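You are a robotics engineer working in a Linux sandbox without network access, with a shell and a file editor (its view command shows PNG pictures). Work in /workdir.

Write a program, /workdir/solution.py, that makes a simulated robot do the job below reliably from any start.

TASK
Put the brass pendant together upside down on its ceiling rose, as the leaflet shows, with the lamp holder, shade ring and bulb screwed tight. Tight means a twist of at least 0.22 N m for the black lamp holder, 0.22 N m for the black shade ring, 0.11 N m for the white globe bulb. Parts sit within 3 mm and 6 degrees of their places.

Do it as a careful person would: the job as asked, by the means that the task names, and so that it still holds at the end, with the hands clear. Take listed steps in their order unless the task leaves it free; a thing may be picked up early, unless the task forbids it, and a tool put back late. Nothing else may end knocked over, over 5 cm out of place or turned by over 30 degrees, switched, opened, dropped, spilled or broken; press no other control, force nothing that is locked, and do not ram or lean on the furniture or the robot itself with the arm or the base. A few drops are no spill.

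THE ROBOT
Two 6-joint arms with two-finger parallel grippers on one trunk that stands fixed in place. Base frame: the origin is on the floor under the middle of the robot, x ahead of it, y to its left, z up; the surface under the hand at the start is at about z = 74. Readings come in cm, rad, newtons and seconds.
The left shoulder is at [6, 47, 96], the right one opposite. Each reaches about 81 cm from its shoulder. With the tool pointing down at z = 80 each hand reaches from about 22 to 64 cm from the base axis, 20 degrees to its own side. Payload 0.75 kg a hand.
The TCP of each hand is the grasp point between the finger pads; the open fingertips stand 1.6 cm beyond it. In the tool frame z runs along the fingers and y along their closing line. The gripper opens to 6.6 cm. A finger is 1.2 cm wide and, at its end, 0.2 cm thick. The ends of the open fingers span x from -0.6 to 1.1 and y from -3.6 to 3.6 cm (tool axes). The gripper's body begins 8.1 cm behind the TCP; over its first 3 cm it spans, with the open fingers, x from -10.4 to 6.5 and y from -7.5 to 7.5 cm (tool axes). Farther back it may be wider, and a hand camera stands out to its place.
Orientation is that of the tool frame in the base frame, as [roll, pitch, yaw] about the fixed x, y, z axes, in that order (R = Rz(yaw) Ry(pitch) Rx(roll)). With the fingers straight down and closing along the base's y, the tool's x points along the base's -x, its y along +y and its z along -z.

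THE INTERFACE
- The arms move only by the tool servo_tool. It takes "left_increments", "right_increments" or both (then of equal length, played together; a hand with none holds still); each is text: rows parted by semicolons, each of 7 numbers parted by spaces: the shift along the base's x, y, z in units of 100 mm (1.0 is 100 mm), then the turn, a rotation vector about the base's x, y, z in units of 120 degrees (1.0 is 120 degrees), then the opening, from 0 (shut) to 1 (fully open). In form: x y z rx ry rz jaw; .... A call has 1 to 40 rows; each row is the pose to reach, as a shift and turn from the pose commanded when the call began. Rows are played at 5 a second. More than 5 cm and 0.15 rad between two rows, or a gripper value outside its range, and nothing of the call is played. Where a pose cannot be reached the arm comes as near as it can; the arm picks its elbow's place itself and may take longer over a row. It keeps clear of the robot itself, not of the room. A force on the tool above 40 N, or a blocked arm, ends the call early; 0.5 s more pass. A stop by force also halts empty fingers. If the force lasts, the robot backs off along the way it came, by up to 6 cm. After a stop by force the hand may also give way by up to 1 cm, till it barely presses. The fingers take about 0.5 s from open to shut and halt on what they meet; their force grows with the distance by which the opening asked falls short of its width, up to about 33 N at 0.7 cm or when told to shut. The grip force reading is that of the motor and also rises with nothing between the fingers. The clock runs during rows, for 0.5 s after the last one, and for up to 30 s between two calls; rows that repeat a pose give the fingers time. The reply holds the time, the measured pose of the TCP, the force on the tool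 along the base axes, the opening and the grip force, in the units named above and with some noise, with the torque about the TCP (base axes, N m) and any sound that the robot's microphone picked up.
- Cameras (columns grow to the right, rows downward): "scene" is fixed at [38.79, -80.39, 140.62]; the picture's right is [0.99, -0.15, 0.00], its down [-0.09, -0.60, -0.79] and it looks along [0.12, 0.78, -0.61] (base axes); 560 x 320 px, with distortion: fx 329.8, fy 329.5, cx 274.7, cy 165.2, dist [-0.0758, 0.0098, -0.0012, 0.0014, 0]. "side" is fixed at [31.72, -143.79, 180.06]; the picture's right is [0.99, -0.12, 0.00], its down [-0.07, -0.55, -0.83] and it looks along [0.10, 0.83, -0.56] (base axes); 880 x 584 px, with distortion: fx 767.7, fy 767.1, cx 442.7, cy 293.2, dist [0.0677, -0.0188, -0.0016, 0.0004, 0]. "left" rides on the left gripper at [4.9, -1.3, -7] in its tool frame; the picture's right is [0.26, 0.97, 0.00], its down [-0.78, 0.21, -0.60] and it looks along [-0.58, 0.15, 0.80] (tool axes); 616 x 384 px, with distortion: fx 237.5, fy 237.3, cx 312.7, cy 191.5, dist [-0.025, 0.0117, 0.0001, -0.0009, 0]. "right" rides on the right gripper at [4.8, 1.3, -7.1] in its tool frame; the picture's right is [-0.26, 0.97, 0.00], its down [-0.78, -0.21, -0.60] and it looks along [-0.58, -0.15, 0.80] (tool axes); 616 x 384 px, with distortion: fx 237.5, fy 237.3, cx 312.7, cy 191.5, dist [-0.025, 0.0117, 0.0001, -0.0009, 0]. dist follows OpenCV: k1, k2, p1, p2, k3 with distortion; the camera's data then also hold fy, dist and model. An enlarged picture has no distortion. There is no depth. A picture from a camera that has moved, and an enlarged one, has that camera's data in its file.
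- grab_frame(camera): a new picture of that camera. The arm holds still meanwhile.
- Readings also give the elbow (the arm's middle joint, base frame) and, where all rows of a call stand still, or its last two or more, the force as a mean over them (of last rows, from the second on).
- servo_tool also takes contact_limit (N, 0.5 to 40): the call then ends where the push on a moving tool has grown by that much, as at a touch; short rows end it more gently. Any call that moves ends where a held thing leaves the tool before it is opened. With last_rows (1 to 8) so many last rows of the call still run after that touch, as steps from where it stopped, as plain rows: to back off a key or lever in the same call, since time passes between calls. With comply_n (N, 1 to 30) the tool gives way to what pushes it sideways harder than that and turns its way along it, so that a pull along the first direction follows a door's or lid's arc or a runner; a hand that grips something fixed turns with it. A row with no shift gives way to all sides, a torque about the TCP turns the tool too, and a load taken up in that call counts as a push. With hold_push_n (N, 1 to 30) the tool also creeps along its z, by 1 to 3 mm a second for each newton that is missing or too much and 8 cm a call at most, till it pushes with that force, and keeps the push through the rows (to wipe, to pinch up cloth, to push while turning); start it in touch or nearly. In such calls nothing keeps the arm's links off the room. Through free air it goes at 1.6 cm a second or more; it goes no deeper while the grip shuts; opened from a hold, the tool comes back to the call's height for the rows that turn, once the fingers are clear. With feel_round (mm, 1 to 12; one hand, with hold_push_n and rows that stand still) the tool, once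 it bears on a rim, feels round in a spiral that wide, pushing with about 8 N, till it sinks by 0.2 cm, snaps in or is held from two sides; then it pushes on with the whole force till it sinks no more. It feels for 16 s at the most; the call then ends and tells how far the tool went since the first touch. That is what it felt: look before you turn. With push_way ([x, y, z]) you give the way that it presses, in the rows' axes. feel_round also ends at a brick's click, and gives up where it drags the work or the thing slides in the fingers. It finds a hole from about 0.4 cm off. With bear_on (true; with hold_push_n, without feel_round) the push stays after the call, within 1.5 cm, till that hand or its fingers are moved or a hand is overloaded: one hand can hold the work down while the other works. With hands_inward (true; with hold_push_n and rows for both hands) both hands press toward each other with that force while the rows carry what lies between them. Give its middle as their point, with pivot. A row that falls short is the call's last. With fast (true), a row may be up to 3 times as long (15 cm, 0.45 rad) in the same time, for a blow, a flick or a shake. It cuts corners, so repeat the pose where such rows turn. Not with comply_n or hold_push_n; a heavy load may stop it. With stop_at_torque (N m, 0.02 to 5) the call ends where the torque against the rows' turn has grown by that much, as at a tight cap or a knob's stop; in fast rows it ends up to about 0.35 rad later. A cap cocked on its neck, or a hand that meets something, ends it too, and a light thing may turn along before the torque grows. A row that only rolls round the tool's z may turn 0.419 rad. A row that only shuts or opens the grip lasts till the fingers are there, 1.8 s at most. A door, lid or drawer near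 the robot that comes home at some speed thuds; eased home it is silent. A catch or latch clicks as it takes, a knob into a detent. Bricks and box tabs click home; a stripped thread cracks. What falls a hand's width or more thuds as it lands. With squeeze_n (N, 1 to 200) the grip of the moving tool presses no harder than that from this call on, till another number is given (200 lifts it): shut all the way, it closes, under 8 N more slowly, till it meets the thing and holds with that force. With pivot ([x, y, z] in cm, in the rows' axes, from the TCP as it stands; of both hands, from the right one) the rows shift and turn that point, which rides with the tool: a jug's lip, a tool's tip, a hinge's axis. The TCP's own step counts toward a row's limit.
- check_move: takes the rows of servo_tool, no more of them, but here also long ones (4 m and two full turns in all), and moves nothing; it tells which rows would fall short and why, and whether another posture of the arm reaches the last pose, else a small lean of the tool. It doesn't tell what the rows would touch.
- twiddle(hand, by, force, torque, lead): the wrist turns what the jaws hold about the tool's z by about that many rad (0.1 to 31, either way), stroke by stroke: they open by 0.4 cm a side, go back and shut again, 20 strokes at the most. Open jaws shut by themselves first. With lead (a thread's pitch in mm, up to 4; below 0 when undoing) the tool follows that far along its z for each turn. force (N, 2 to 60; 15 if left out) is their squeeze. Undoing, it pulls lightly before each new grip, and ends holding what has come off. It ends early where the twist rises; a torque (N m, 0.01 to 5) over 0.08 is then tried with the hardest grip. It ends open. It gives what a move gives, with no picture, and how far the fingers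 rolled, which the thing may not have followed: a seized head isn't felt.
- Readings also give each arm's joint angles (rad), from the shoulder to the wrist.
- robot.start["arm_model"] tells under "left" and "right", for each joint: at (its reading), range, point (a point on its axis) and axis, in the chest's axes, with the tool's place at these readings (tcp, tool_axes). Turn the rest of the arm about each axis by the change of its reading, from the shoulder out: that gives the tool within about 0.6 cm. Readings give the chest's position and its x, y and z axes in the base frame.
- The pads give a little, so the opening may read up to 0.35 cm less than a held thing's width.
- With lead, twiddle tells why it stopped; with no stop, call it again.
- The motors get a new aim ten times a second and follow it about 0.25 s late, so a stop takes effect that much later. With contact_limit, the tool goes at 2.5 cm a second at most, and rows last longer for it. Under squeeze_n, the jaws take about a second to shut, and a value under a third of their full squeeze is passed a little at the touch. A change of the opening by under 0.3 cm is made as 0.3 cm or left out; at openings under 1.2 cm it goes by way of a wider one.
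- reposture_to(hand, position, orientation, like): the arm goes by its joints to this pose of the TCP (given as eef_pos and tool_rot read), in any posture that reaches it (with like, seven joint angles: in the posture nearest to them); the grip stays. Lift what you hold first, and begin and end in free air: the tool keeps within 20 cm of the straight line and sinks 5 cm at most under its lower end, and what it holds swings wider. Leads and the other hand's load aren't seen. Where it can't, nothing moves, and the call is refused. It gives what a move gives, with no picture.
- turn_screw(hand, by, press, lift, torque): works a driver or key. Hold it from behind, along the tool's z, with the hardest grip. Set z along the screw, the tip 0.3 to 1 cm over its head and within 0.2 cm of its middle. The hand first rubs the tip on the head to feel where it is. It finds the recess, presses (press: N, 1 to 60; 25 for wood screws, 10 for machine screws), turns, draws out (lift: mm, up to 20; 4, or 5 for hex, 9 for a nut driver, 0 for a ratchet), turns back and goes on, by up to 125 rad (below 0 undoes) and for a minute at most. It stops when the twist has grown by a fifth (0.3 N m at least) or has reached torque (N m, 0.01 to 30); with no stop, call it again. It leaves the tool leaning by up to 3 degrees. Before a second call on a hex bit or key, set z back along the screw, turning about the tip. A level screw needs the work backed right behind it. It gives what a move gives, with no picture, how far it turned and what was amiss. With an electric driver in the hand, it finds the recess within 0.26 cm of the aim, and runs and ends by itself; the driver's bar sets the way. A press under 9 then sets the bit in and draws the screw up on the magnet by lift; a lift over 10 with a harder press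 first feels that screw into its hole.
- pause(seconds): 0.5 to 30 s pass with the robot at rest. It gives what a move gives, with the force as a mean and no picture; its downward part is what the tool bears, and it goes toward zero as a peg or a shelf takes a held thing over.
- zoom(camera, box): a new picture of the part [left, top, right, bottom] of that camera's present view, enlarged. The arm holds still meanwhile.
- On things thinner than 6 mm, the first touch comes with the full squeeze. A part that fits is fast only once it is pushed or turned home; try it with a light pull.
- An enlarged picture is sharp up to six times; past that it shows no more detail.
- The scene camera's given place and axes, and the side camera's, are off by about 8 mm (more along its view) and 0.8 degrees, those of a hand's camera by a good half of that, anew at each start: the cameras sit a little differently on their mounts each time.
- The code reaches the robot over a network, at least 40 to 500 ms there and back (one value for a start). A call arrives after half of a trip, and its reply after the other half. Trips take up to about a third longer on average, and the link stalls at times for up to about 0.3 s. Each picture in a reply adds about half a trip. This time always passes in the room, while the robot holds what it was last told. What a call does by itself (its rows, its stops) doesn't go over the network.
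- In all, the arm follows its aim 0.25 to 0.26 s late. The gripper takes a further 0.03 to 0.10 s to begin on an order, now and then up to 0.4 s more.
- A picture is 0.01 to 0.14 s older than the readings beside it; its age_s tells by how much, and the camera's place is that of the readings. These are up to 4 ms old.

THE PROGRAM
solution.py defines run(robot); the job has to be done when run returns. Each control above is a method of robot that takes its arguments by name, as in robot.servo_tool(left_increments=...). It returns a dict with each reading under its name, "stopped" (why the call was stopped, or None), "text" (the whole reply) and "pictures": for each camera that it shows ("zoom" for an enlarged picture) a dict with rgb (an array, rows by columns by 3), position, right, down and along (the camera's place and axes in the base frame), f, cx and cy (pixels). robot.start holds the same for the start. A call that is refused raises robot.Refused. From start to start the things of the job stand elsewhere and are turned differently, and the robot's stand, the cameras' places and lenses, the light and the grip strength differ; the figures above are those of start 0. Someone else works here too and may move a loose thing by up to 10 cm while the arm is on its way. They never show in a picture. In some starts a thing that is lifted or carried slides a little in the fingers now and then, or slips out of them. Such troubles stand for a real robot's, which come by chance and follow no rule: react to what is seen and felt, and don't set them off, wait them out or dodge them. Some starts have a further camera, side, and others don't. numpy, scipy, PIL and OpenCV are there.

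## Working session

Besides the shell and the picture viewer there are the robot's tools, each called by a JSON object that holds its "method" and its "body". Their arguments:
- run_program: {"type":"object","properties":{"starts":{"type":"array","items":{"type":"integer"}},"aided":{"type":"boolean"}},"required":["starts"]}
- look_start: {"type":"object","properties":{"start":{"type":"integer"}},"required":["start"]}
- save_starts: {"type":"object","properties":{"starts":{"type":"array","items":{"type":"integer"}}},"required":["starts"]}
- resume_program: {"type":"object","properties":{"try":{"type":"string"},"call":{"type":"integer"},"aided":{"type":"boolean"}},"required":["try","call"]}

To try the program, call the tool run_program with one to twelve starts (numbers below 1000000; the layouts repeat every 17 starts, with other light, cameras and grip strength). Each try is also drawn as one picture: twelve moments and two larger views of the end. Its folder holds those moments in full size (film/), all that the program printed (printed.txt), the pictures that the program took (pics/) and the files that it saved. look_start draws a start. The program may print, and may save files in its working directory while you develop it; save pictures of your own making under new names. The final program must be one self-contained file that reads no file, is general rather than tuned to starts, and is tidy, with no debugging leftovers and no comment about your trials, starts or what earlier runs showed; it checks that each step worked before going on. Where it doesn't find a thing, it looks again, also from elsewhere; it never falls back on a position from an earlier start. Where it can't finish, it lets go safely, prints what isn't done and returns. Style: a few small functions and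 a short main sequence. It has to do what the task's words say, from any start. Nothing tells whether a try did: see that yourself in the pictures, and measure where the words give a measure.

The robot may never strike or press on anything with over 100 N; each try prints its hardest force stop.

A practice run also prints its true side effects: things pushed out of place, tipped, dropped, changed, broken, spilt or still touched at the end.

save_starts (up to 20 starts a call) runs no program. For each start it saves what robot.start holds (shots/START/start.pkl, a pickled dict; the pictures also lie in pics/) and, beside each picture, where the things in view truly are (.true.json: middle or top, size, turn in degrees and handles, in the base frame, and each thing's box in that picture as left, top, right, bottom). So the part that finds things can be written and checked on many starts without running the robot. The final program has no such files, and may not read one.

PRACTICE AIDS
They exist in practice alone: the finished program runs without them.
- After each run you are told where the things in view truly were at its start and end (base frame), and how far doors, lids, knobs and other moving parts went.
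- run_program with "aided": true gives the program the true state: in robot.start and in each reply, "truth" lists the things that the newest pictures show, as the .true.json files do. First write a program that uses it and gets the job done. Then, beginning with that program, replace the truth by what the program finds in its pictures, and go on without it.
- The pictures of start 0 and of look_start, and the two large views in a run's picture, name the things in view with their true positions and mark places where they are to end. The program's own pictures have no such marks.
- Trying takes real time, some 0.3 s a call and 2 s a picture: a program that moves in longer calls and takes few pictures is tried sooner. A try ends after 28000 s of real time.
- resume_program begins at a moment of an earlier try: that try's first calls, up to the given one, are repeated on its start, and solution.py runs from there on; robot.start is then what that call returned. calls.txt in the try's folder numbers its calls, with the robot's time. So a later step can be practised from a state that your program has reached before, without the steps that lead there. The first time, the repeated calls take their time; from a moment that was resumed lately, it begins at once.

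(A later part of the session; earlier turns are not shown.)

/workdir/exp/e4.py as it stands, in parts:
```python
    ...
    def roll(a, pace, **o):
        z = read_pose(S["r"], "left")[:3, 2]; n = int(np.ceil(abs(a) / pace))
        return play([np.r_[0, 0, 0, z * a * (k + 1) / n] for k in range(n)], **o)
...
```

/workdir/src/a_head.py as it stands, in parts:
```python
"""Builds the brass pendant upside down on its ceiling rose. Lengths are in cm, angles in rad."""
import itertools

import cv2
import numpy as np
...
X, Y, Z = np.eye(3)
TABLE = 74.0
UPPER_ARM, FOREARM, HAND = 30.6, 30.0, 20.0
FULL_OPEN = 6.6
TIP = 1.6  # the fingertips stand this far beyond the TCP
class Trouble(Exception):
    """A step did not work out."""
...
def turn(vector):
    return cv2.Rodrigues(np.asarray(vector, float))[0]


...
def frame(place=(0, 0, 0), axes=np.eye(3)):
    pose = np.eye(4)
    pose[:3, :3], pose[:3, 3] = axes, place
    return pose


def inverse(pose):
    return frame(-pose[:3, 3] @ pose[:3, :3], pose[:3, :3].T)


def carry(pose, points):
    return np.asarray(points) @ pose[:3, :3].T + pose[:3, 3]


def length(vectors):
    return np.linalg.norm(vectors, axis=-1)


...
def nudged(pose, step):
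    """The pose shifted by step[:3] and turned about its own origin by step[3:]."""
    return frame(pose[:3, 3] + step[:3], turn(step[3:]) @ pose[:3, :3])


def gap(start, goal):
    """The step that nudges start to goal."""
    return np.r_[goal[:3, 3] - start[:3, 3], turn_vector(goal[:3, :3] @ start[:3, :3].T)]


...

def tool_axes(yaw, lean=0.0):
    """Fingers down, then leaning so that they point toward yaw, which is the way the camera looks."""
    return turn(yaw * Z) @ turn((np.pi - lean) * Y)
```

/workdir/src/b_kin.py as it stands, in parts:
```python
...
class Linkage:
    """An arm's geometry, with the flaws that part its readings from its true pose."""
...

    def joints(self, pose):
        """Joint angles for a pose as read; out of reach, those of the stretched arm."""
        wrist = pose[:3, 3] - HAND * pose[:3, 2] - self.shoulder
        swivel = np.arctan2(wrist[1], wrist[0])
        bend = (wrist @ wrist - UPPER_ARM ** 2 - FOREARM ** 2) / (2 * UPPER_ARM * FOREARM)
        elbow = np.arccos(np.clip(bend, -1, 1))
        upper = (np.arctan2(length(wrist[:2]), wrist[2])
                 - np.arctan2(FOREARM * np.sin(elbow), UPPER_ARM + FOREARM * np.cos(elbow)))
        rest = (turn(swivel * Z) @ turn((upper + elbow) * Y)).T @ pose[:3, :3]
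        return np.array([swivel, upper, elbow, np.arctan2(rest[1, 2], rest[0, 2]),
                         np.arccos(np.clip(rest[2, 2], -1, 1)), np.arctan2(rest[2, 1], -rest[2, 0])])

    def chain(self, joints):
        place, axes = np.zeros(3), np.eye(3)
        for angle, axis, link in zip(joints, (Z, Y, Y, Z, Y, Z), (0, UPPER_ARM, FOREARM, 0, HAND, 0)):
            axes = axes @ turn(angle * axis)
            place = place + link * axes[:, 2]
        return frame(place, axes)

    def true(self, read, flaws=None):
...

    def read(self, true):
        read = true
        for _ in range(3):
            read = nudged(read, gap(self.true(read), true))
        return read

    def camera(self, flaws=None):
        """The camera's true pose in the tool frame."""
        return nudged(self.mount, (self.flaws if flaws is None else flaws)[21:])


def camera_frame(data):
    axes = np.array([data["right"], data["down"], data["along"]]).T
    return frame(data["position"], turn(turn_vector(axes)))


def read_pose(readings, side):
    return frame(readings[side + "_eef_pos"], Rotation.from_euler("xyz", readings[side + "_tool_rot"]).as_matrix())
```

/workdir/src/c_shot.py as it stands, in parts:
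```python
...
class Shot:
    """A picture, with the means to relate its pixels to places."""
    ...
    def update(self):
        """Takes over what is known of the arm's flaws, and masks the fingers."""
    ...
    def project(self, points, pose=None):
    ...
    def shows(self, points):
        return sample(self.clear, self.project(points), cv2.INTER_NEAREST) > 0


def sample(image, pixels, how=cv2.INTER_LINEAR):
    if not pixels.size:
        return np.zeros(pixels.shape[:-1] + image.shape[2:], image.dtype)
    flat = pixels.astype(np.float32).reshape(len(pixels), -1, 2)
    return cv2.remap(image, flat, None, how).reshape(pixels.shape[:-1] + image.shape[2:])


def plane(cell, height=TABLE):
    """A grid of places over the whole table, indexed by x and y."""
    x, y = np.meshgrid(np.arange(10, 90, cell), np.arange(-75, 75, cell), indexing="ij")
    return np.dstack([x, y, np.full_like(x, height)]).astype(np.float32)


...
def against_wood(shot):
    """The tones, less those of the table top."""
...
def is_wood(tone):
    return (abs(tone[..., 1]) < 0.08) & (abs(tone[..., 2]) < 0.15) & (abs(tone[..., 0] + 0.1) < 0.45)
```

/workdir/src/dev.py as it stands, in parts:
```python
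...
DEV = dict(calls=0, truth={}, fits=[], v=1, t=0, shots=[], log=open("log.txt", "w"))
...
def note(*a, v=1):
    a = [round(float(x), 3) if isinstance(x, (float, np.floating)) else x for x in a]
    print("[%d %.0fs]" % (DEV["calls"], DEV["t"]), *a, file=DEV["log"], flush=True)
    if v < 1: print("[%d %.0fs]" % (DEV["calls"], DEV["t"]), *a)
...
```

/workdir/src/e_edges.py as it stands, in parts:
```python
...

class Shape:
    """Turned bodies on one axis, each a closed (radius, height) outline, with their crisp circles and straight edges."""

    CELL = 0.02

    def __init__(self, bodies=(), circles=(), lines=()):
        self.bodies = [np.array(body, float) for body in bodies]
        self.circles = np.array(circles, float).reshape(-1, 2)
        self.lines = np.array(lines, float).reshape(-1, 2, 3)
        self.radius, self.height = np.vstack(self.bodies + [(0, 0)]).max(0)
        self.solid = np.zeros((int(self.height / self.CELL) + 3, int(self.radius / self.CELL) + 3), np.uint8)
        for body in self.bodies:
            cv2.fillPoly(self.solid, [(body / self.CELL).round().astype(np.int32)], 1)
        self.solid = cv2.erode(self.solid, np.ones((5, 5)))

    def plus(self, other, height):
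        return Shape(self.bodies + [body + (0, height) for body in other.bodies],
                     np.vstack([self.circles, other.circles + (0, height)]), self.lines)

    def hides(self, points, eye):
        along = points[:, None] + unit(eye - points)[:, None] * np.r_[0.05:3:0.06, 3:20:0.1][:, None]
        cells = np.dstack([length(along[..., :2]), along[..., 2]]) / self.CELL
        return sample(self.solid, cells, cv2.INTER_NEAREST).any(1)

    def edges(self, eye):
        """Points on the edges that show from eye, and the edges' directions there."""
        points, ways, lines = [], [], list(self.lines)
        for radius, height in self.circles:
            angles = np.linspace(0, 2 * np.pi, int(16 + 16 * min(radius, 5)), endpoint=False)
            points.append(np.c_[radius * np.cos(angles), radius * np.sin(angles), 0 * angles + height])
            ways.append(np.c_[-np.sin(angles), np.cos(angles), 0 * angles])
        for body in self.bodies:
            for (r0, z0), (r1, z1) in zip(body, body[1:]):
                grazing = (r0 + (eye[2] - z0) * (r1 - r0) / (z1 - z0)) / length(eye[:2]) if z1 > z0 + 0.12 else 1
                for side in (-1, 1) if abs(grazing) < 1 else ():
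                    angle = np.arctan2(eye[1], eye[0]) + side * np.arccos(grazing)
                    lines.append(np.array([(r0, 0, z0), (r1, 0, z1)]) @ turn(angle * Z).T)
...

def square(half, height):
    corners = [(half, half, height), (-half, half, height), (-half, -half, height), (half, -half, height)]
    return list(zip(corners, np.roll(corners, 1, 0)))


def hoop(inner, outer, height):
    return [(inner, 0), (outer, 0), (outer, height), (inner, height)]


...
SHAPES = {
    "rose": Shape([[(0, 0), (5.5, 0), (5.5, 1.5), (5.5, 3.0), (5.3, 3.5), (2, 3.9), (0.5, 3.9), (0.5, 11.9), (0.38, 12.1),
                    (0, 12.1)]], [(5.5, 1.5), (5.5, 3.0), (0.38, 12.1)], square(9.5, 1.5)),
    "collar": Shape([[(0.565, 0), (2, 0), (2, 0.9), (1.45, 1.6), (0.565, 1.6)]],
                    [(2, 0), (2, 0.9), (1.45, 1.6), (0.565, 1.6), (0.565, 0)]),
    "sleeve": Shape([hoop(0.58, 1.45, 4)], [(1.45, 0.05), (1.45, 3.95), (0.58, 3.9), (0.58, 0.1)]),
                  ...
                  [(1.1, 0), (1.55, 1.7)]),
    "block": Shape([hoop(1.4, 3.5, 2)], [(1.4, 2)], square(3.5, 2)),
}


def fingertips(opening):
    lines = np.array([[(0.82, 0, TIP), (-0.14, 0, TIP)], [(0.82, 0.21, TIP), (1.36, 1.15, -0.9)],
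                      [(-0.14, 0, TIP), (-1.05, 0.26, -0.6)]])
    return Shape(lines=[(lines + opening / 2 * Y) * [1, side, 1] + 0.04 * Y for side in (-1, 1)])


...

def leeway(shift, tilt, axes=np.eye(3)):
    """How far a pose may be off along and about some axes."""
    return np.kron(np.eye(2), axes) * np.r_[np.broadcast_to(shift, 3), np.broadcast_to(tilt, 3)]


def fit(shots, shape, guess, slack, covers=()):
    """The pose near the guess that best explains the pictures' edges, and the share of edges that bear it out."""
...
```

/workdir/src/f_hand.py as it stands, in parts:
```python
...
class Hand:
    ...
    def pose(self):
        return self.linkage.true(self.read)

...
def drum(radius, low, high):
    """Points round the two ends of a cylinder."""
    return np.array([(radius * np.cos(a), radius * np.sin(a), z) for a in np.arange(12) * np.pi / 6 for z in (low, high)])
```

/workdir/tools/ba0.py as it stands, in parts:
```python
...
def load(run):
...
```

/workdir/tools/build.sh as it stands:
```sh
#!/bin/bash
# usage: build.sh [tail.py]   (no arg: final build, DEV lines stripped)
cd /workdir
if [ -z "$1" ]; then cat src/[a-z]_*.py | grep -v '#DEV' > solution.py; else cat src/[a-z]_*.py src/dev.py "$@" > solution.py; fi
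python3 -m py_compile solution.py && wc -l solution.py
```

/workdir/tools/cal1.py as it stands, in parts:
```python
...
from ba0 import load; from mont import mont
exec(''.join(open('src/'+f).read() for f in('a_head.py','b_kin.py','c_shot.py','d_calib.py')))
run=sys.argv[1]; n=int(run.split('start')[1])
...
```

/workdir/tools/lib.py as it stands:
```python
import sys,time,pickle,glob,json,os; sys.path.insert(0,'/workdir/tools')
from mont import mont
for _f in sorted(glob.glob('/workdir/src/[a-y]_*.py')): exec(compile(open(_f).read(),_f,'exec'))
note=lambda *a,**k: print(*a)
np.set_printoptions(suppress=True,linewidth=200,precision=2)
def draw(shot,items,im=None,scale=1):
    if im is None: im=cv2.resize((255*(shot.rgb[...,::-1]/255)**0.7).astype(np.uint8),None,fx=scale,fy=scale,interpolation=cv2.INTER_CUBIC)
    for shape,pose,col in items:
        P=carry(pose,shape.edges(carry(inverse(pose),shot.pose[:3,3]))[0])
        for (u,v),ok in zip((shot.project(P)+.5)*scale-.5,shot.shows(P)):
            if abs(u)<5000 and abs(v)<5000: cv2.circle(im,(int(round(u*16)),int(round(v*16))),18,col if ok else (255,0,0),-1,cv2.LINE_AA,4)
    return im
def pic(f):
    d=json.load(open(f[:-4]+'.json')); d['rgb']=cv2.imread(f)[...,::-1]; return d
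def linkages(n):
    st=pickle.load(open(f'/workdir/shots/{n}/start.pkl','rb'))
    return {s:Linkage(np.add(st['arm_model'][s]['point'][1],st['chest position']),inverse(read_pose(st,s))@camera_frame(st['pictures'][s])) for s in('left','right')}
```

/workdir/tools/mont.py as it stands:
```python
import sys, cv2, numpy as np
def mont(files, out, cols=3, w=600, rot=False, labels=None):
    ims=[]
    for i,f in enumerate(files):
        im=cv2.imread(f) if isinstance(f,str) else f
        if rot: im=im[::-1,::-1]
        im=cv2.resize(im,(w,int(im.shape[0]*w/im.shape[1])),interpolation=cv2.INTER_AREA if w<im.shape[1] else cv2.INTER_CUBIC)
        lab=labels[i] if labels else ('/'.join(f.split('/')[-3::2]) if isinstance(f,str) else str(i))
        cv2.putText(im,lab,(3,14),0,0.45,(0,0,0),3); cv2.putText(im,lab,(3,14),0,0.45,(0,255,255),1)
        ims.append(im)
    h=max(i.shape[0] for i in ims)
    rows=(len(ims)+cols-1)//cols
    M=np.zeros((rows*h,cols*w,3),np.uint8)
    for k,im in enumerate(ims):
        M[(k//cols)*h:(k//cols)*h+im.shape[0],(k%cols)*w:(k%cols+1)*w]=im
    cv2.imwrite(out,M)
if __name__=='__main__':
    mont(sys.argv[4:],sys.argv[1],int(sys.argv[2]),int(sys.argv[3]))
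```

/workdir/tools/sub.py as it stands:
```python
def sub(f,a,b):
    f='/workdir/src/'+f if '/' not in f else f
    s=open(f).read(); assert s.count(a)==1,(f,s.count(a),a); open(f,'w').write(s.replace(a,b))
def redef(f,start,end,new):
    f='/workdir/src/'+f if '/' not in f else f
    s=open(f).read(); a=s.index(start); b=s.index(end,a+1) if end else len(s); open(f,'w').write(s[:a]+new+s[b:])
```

```bash
cd /workdir
cat >> tools/lib.py <<'E'
def survey(run,n=None):
    d=pickle.load(open(f'/workdir/runs/{run}/dev.pkl','rb')); 
    if 'links' in d:
        K={s:Linkage(*l) for s,l in zip(('left','right'),d['links'])}
    else: K=linkages(int(run.split('start')[1]))
    for k,f in zip(K.values(),d['flaws']): k.flaws=f
    fs=sorted(glob.glob(f'/workdir/runs/{run}/pics/*_left.png')+glob.glob(f'/workdir/runs/{run}/pics/*_right.png'),key=lambda f:int(os.path.basename(f).split('_')[0]))[:n]
    S=[Shot(pic(f),K[f.split('_')[-1][:-4]]) for f in fs]
    for s,f in zip(S,fs): s.file=f
    return d,K,S
E
python3 - <<'E'
exec(open('tools/lib.py').read())
names=set()
for f in glob.glob('shots/*/pics/*.true.json'):
    for t in json.load(open(f))['things']: names.add(t['name'])
print(names)
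maps=[]
for run in ('006_start0','006_start8','006_start10'):
    d,K,S=survey(run); t=d['truth']['rose']
    g=frame([*t['centre'][:2],TABLE],turn(np.radians(t['yaw'])*Z))
    pts=carry(g,drum(9,0,4)); ss=sorted(S,key=lambda s:-s.shows(pts).mean()**3/length(s.pose[:3,3]-g[:3,3]))[:6]
    body=SHAPES['rose'].bodies
    print(len(S),'board',[(h,round(float(fit(ss,Shape([[(0,0),(.5,0),(.5,12.1),(0,12.1)]],[],square(9.5,h)),g,leeway([.3,.3,1e-3],[1e-4,1e-4,.02]))[1]),2)) for h in (1.2,1.4,1.5,1.6,1.7,1.8,2.0)])
    G=plane(.25); num=0;den=0;col=0
    for s in S:
        px=s.project(G); ok=s.shows(G); w=sample(is_wood(against_wood(s)).astype(np.float32),px)*ok
        wt=((s.pose[2,3]-TABLE)/length(G-s.pose[:3,3])**2)**2*ok
        num=num+w*wt; den=den+wt; col=col+sample(s.rgb,px)*wt[...,None]
    maps+= [np.dstack([num/(den+1e-12)*255]*3).astype(np.uint8)[::-1,::-1].copy(),(col/(den[...,None]+1e-12)).astype(np.uint8)[::-1,::-1,::-1].copy()]
mont(maps,'tmp/m.jpg',2,600)
mont(sorted(glob.glob('runs/007_start8/fit_*rose*'))[:2]+sorted(glob.glob('runs/007_start8/fit_*_x_*'))[2:]+['runs/007_start8/fit_0112_collar_7.jpg','runs/007_start8/fit_0164_sleeve_16.jpg','runs/007_start8/fit_0283_holder_33.jpg'],'tmp/m2.jpg',3,500)
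E
```

```text
{'red heat washer', 'white globe bulb', 'pendant leaflet', 'bulb block', 'black lamp holder', 'walnut sleeve', 'black shade ring', 'wide brass boss', 'pendant ceiling rose', 'brass dome shade', 'small brass collar'}
22 board [(1.2, 0.47), (1.4, 0.56), (1.5, 0.66), (1.6, 0.69), (1.7, 0.7), (1.8, 0.7), (2.0, 0.55)]
22 board [(1.2, 0.56), (1.4, 0.64), (1.5, 0.72), (1.6, 0.76), (1.7, 0.76), (1.8, 0.76), (2.0, 0.67)]
22 board [(1.2, 0.47), (1.4, 0.59), (1.5, 0.7), (1.6, 0.74), (1.7, 0.75), (1.8, 0.75), (2.0, 0.7)]
```

View /workdir/tmp/m.jpg

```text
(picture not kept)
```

View /workdir/tmp/m2.jpg

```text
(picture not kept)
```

```bash
cd /workdir; python3 - <<'E'
exec(open('tools/sub.py').read())
sub('a_head.py','import itertools\n','import itertools\nfrom collections import namedtuple\n')
sub('a_head.py','''def tool_axes(''','''def level(vector):
    return vector * [1, 1, 0]


def heading(vector):
    return np.arctan2(vector[1], vector[0])


def tilt(pose):
    return np.arccos(np.clip(pose[2, 2], -1, 1))


def drum(radius, low, high):
    """Points round the two ends of a cylinder."""
    return np.array([(radius * np.cos(a), radius * np.sin(a), z) for a in YAWS for z in (low, high)])


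def tool_axes(''')
sub('a_head.py','TABLE = 74.0\n','YAWS = np.radians(np.arange(0, 360, 15))\nTABLE = 74.0\n')
redef('b_kin.py','    def read(self, true)','    def camera(','''    def read(self, true):
        read = nudged(true, gap(self.true(true), true))
        return nudged(read, gap(self.true(read), true))

''')
sub('b_kin.py','''    def joints(self, pose):
        """Joint angles for a pose as read; out of reach, those of the stretched arm."""
        wrist = pose[:3, 3] - HAND * pose[:3, 2] - self.shoulder
        swivel = np.arctan2(wrist[1], wrist[0])
''','''    def wrist(self, pose):
        return pose[:3, 3] - HAND * pose[:3, 2] - self.shoulder

    def joints(self, pose):
        """Joint angles for a pose as read; out of reach, those of the stretched arm."""
        wrist = self.wrist(pose)
        swivel = heading(wrist)
''')
redef('e_edges.py','class Shape:','    def hides(','''class Shape:
    """Turned bodies on one axis, each a closed (radius, height) outline, and one convex body between flat faces.

    Circles and lines are the crisp edges by which pictures show it."""

    CELL, ROUGH = 0.02, 0.1

    def __init__(self, bodies=(), circles=(), lines=(), faces=((0, 0, 0, -99),)):
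        self.bodies = [np.array(body, float) for body in bodies]
        self.circles = np.array(circles, float).reshape(-1, 2)
        self.lines = np.array(lines, float).reshape(-1, 2, 3)
        self.faces = np.array(faces, float)
        self.radius, self.height = np.vstack(self.bodies + [(0, 0)]).max(0)
        self.solid = cv2.erode(self.section(self.CELL, 3), np.ones((5, 5)))
        self.around = cv2.distanceTransform(1 - self.section(self.ROUGH, 120), cv2.DIST_L2, 5) * self.ROUGH

    def section(self, cell, border):
        image = np.zeros((int(self.height / cell) + border, int(self.radius / cell) + border), np.uint8)
        for body in self.bodies:
            cv2.fillPoly(image, [(body / cell).round().astype(np.int32)], 1)
        return image

    def distance(self, points):
        cells = np.stack([points[..., 2], length(points[..., :2])], -1) / self.ROUGH
        cells = cells.round().astype(int).clip(0, np.array(self.around.shape) - 1)
        turned = np.hypot(self.around[cells[..., 0], cells[..., 1]], np.minimum(points[..., 2], 0))
        return np.minimum(turned, (points @ self.faces[:, :3].T - self.faces[:, 3]).max(-1))

''')
redef('e_edges.py','def square(','def hoop(','''def slab(half, height):
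    corners = [(half, half, height), (-half, half, height), (-half, -half, height), (half, -half, height)]
    return list(zip(corners, np.roll(corners, 1, 0))), [(*way, half) for way in (X, -X, Y, -Y)] + [(*Z, height)]


''')
redef('e_edges.py','    "rose": Shape(','    "collar": Shape(','''    "rose": Shape([[(0, 0), (5.5, 0), (5.5, 1.8), (5.5, 3.1), (5.2, 3.55), (2, 3.8), (0.5, 3.8), (0.48, 12), (0.38, 12.1),
                    (0, 12.1)]], [(5.5, 1.8), (5.5, 3.1), (0.38, 12.1)], *slab(9.5, 1.8)),
''')
sub('e_edges.py','''square(3.5, 2)),
}
''','''*slab(3.5, 2)),
    "leaflet": Shape(faces=[(-0.89, 0, 0.45, 0), (*Y, 21), (*-Y, 21), (*Z, 26.5), (*X, 19.3)]),
}
STEM_END = Shape([[(0, 9), (0.5, 9), (0.5, 11), (0.47, 11), (0.47, 12), (0.38, 12.1), (0, 12.1)]], [(0.38, 12.1), (0.47, 12)])
''')
sub('e_edges.py','def leeway(shift, tilt, axes','def leeway(shift, angle, axes')
sub('e_edges.py','np.broadcast_to(tilt, 3)','np.broadcast_to(angle, 3)')
E
cat > src/f_hand.py <<'E'
# ---------------------------------------------------------------- moving a hand

# Balls (x, y, z, radius) that fill a finger, y counted outward from its pad, and the rest of the gripper.
FINGER_BALLS = np.array([(0, 0.1, 1.5, 0.15), (0.7, 0.1, 1.5, 0.15), (-0.4, 0.45, 0, 0.45), (0.8, 0.45, 0, 0.45),
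                         (-1.1, 0.9, -2, 0.8), (1, 0.9, -2, 0.8), (-2.5, 1.5, -4.5, 1.2), (-0.4, 1.5, -4.5, 1.2),
                         (1.7, 1.5, -4.5, 1.2), (-2, 2, -7, 1.7), (1.2, 2, -7, 1.7)])
BODY_BALLS = np.array([(x, y, -10.3, 1.8) for x in (-1.8, 1.8) for y in range(-6, 7, 2)]
                      + [(x, y, z, 1.7) for x in (-10, -7.5, -5) for y in (-1.2, 1.2) for z in (-9.7, -12.5)]
                      + [(5.3, y, z, 1.7) for y in (-1.3, 1.3) for z in (-8.5, -11)]
                      + [(0, 0, z, 3.6) for z in (-14, -17, -20)])
REACH = 59.3  # of the wrist, from the shoulder
STILL = np.zeros(6)


class Hand:
    def __init__(self, robot, side, readings):
        self.robot, self.side, self.readings = robot, side, readings
        self.sign = 1 if side == "left" else -1
        first = robot.start["pictures"][side]
        shoulder = np.add(robot.start["arm_model"][side]["point"][1], readings["chest position"])
        self.linkage = Linkage(shoulder, inverse(read_pose(readings, side)) @ camera_frame(first))
        self.first_shot = Shot(first, self.linkage)
        self.jaw = FULL_OPEN
        self.load, self.hold = None, None  # what it holds, and that thing's pose in the tool frame

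    @property
    def read(self):
        return read_pose(self.readings, self.side)

    @property
    def pose(self):
        return self.linkage.true(self.read)

    @property
    def opening(self):
        return self.readings[self.side + "_opening"]

    def range(self, places):
        return length(level(places - self.linkage.shoulder))

    def balls(self, pose, opening):
        """Centres and radii of balls that fill the fingers, the gripper and the forearm."""
        fingers = [(FINGER_BALLS + [0, opening / 2, 0, 0]) * [1, side, 1, 1] for side in (-1, 1)]
        balls = np.vstack(fingers + [BODY_BALLS])
        swivel, upper = self.linkage.joints(pose)[:2]
        elbow = self.linkage.shoulder + UPPER_ARM * turn(swivel * Z) @ turn(upper * Y) @ Z
        forearm = np.linspace(carry(pose, -HAND * Z), elbow, 10)
        return np.vstack([carry(pose, balls[:, :3]), forearm]), np.r_[balls[:, 3], np.full(len(forearm), 4.0)]

    def strain(self, pose):
        """How hard a pose is for the arm; infinite if it cannot take it."""
        read = self.linkage.read(pose)
        stretch, joints = length(self.linkage.wrist(read)), self.linkage.joints(read)
        if not (18 < stretch < REACH and joints[1] < 1.38 and abs(joints[3]) < 1.3 and 0.25 < joints[4] < 2.1
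                and abs(joints[5]) < 2.85):
            return np.inf
        return (max(0, stretch - 53, 28 - stretch) / 5) ** 2 + 0.3 * joints[3] ** 2 + 0.05 * joints[5] ** 2

    def play(self, steps, **options):
        rows = "; ".join(" ".join("%.5f" % value for value in (*step[:3] / 10, *step[3:] / np.radians(120),
                                                              self.jaw / FULL_OPEN)) for step in steps)
        reply = self.robot.servo_tool(**{self.side + "_increments": rows}, **options)
        self.readings.update(reply)
        return reply["stopped"]

    def follow(self, path):
        """Plays poses as read, one a row."""
        for first in range(0, len(path), 20):
            start = path[first - 1] if first else self.read
            stopped = self.play([gap(start, pose) for pose in path[first:first + 20]])
            if stopped:
                raise Trouble("the %s hand was %s" % (self.side, stopped))

    def line(self, start, goal, pace=2.0):
        """The poses as read that lead straight from one pose to another."""
        start = self.linkage.read(start)
        step = gap(start, self.linkage.read(goal))
        rows = int(max(length(step[:3]) / pace, length(step[3:]) / 0.12) + 0.98)
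        return [nudged(start, step * (row + 1) / rows) for row in range(rows)]

    def arc(self, start, goal):
        """The poses as read through which the joints turn evenly from one pose to another."""
        start, goal = (self.linkage.joints(self.linkage.read(pose)) for pose in (start, goal))
        rows = 2
        while True:
            path = [frame(self.linkage.shoulder) @ self.linkage.chain(j) for j in np.linspace(start, goal, rows + 1)]
            steps = np.array([gap(*pair) for pair in zip(path, path[1:])])
            excess = max(length(steps[:, :3]).max() / 3.0, length(steps[:, 3:]).max() / 0.13)
            if excess <= 1:
                return path[1:]
            rows = int(rows * excess) + 1

    def go(self, goal, pace=2.0):
        self.follow(self.line(self.pose, goal, pace))

    def wiggle(self, goal, rows=10, radius=0.4):
        """Goes to a near pose in narrowing circles, which keeps the joints from sticking."""
        step = gap(self.read, self.linkage.read(goal))
        shares = np.arange(1, rows + 1) / rows
        self.play([step * min(1, 1.6 * share) + radius * min(1, 1.4 * (1 - share)) * np.r_[turn(1.3 * row * Z)[0], 0, 0, 0]
                   for row, share in enumerate(shares)])

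    def settle(self, goal, within):
        """Works off the sag and the friction that keep the hand from a near pose."""
        for _ in range(4):
            miss = gap(self.pose, goal)
            note('   settle', miss[:3], np.degrees(miss[3:]), v=2)  #DEV
            if length(miss * [1, 1, 0.4, 5, 5, 1]) < within:
                break
            self.wiggle(goal)

    def set_jaw(self, opening, **options):
        self.jaw = float(np.clip(opening, 0, FULL_OPEN))
        self.play([STILL] * 3, **options)

    def shoot(self):
        return Shot(self.robot.grab_frame(camera=self.side)["pictures"][self.side], self.linkage, self.opening)

    def close_up(self, points):
        pixels = self.first_shot.project(points, self.pose @ self.linkage.camera())
        size = self.first_shot.size
        low = np.clip(pixels.min(0), 0, size - 40)
        high = np.clip(pixels.max(0), low + 40, size)
        reply = self.robot.zoom(camera=self.side, box=[int(value) for value in (*low, *high)])
        return Shot(reply["pictures"]["zoom"], self.linkage, self.opening)

    def sight_fingers(self):
        """Ties the camera's place on the gripper to the fingertips in its picture."""
        shot = self.close_up(carry(self.pose, drum(4.6, 0, TIP) * [0.5, 1, 1]))
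        shot.clear[1:-1, 1:-1] = 1
        pose, agreement = fit([shot], fingertips(self.opening), shot.tool, leeway(0.3, 1e-5))
        note('fingers', self.side, agreement, carry(inverse(pose), shot.tool[:3, 3]))  #DEV
        if agreement > 0.55:
            self.linkage.tips = carry(inverse(shot.pose) @ pose, TIP * Z)


E
cat > exp/e5.py <<'E'
def run(robot):
    readings = dict(robot.start); h = Hand(robot, "right", readings)
    def ok(poses):
        rows = "; ".join(" ".join("%.5f" % v for v in (*s[:3] / 10, *s[3:] / np.radians(120), 1)) for s in [gap(h.read, p) for p in poses])
        r = robot.check_move(right_increments=rows); return r.get("right hand would fall short")
    for y, z, yaw in ((-10, 76, 0), (-10, 76, 90), (-10, 76, 170), (-10, 83, 0), (-10, 90, 0), (-10, 96, 0), (-10, 60, 0), (-30, 76, 0), (-45, 76, 0), (-45, 90, 0), (-45, 100, 0), (0, 100, 0)):
        print(y, z, yaw, str(ok([frame((30 - k, y, z), tool_axes(np.radians(yaw))) for k in range(1, 31)]))[:330])
E
tools/build.sh exp/e5.py
```

```text
705 solution.py
```

{"method": "run_program", "body": {"starts": [13], "aided": true}}

```text
start 13: the program ran to its end; ended at 2 s after 12 calls; force stops 0; side effects: none; picture: runs/010_start13/film.png
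truly, at the start (base frame, cm): pendant ceiling rose middle [39.2, -18.1, 80.0], turned 2.0 degrees; small brass collar middle [51.3, 0.9, 74.8], turned -25.0 degrees; walnut sleeve middle [58.7, 16.9, 76.0], turned 125.0 degrees; wide brass boss middle [33.8, 10.0, 74.8], turned 21.0 degrees; brass dome shade middle [47.4, -43.8, 76.1], turned 109.0 degrees; red heat washer middle [31.4, -34.1, 74.4], turned -79.0 degrees; black lamp holder middle [39.6, -1.5, 76.3], turned -83.0 degrees; black shade ring middle [25.9, -44.0, 74.6], turned -107.0 degrees; white globe bulb middle [49.6, 25.2, 76.0], turned 108.0 degrees; bulb block middle [47.0, 16.0, 75.0], turned -90.0 degrees; pendant leaflet middle [73.3, -24.6, 87.3], turned -96.0 degrees
truly, at the end (base frame, cm): pendant ceiling rose middle [39.2, -18.1, 80.0], turned 2.0 degrees; small brass collar middle [51.3, 0.9, 74.8], turned -25.0 degrees; walnut sleeve middle [58.7, 16.9, 76.0], turned 125.0 degrees; wide brass boss middle [33.8, 10.0, 74.8], turned 21.0 degrees; brass dome shade middle [47.4, -43.8, 76.1], turned 109.0 degrees; red heat washer middle [31.4, -34.1, 74.4], turned -79.0 degrees; black lamp holder middle [39.6, -1.5, 76.3], turned -83.0 degrees; black shade ring middle [25.9, -44.0, 74.6], turned -107.0 degrees; white globe bulb middle [49.6, 25.2, 76.0], turned 108.0 degrees; bulb block middle [47.0, 16.0, 75.0], turned -90.0 degrees; pendant leaflet middle [73.3, -24.6, 87.3], turned -96.0 degrees
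-10 76 0 row 8, 9, 10, 11, 12, 13, 14, 15, 16, 17, 18, 19, 20, 21, 22, 23, 24, 25, 26, 27, 28, 29, 30 (row 8: the arm would meet the robot's body; short by 1.3 cm and 0.0 rad; no clear posture reaches the last pose from here)
-10 76 90 row 7, 8, 9, 10, 11, 12, 13, 14, 15, 16, 17, 18, 19, 20, 21, 22, 23, 24, 25, 26, 27, 28, 29, 30 (row 7: the arm would meet the robot's body; short by 0.6 cm and 0.0 rad; no clear posture reaches the last pose from here)
-10 76 170 row 10, 11, 12, 13, 14, 15, 16, 17, 18, 19, 20, 21, 22, 23, 24, 25, 26, 27, 28, 29, 30 (row 10: the arm would meet the robot's body; short by 1.2 cm and 0.0 rad; no clear posture reaches the last pose from here)
-10 83 0 row 12, 13, 14, 15, 16, 17, 18, 19, 20, 21, 22, 23, 24, 25, 26, 27, 28, 29, 30 (row 12: the arm would meet the robot's body; short by 0.7 cm and 0.0 rad; no clear posture reaches the last pose from here)
-10 90 0 None
-10 96 0 None
-10 60 0 row 9, 10, 11, 12, 13, 14, 15, 16, 17, 18, 19, 20, 21, 22, 23, 24, 25, 26, 27, 28, 29, 30 (row 9: the arm would meet the robot's body; short by 0.5 cm and 0.0 rad; no clear posture reaches the last pose from here)
-30 76 0 row 7, 8, 9, 10, 11, 12, 13, 14, 15, 16, 17, 18, 19, 20, 21, 22, 23, 24, 25, 26, 27, 28, 29, 30 (row 7: the arm would meet the robot's body; short by 0.4 cm and 0.0 rad; no clear posture reaches the last pose from here)
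-45 76 0 row 7, 8, 9, 10, 11, 12, 13, 14, 15, 16, 17, 18, 19, 20, 21, 22, 23, 24, 25, 26, 27, 28, 29, 30 (row 7: the arm would meet the robot's body; short by 0.5 cm and 0.0 rad; no clear posture reaches the last pose from here)
-45 90 0 row 14, 15, 16, 17, 18, 19, 20, 21, 22, 23, 24, 25, 26, 27, 28, 29, 30 (row 14: the arm would meet the robot's body; short by 1.2 cm and 0.0 rad; no clear posture reaches the last pose from here)
-45 100 0 row 22, 23, 24, 25, 26, 27, 28, 29, 30 (row 22: the arm would meet the robot's body; short by 0.7 cm and 0.0 rad; another posture of the arm reaches the last pose)
0 100 0 None
```

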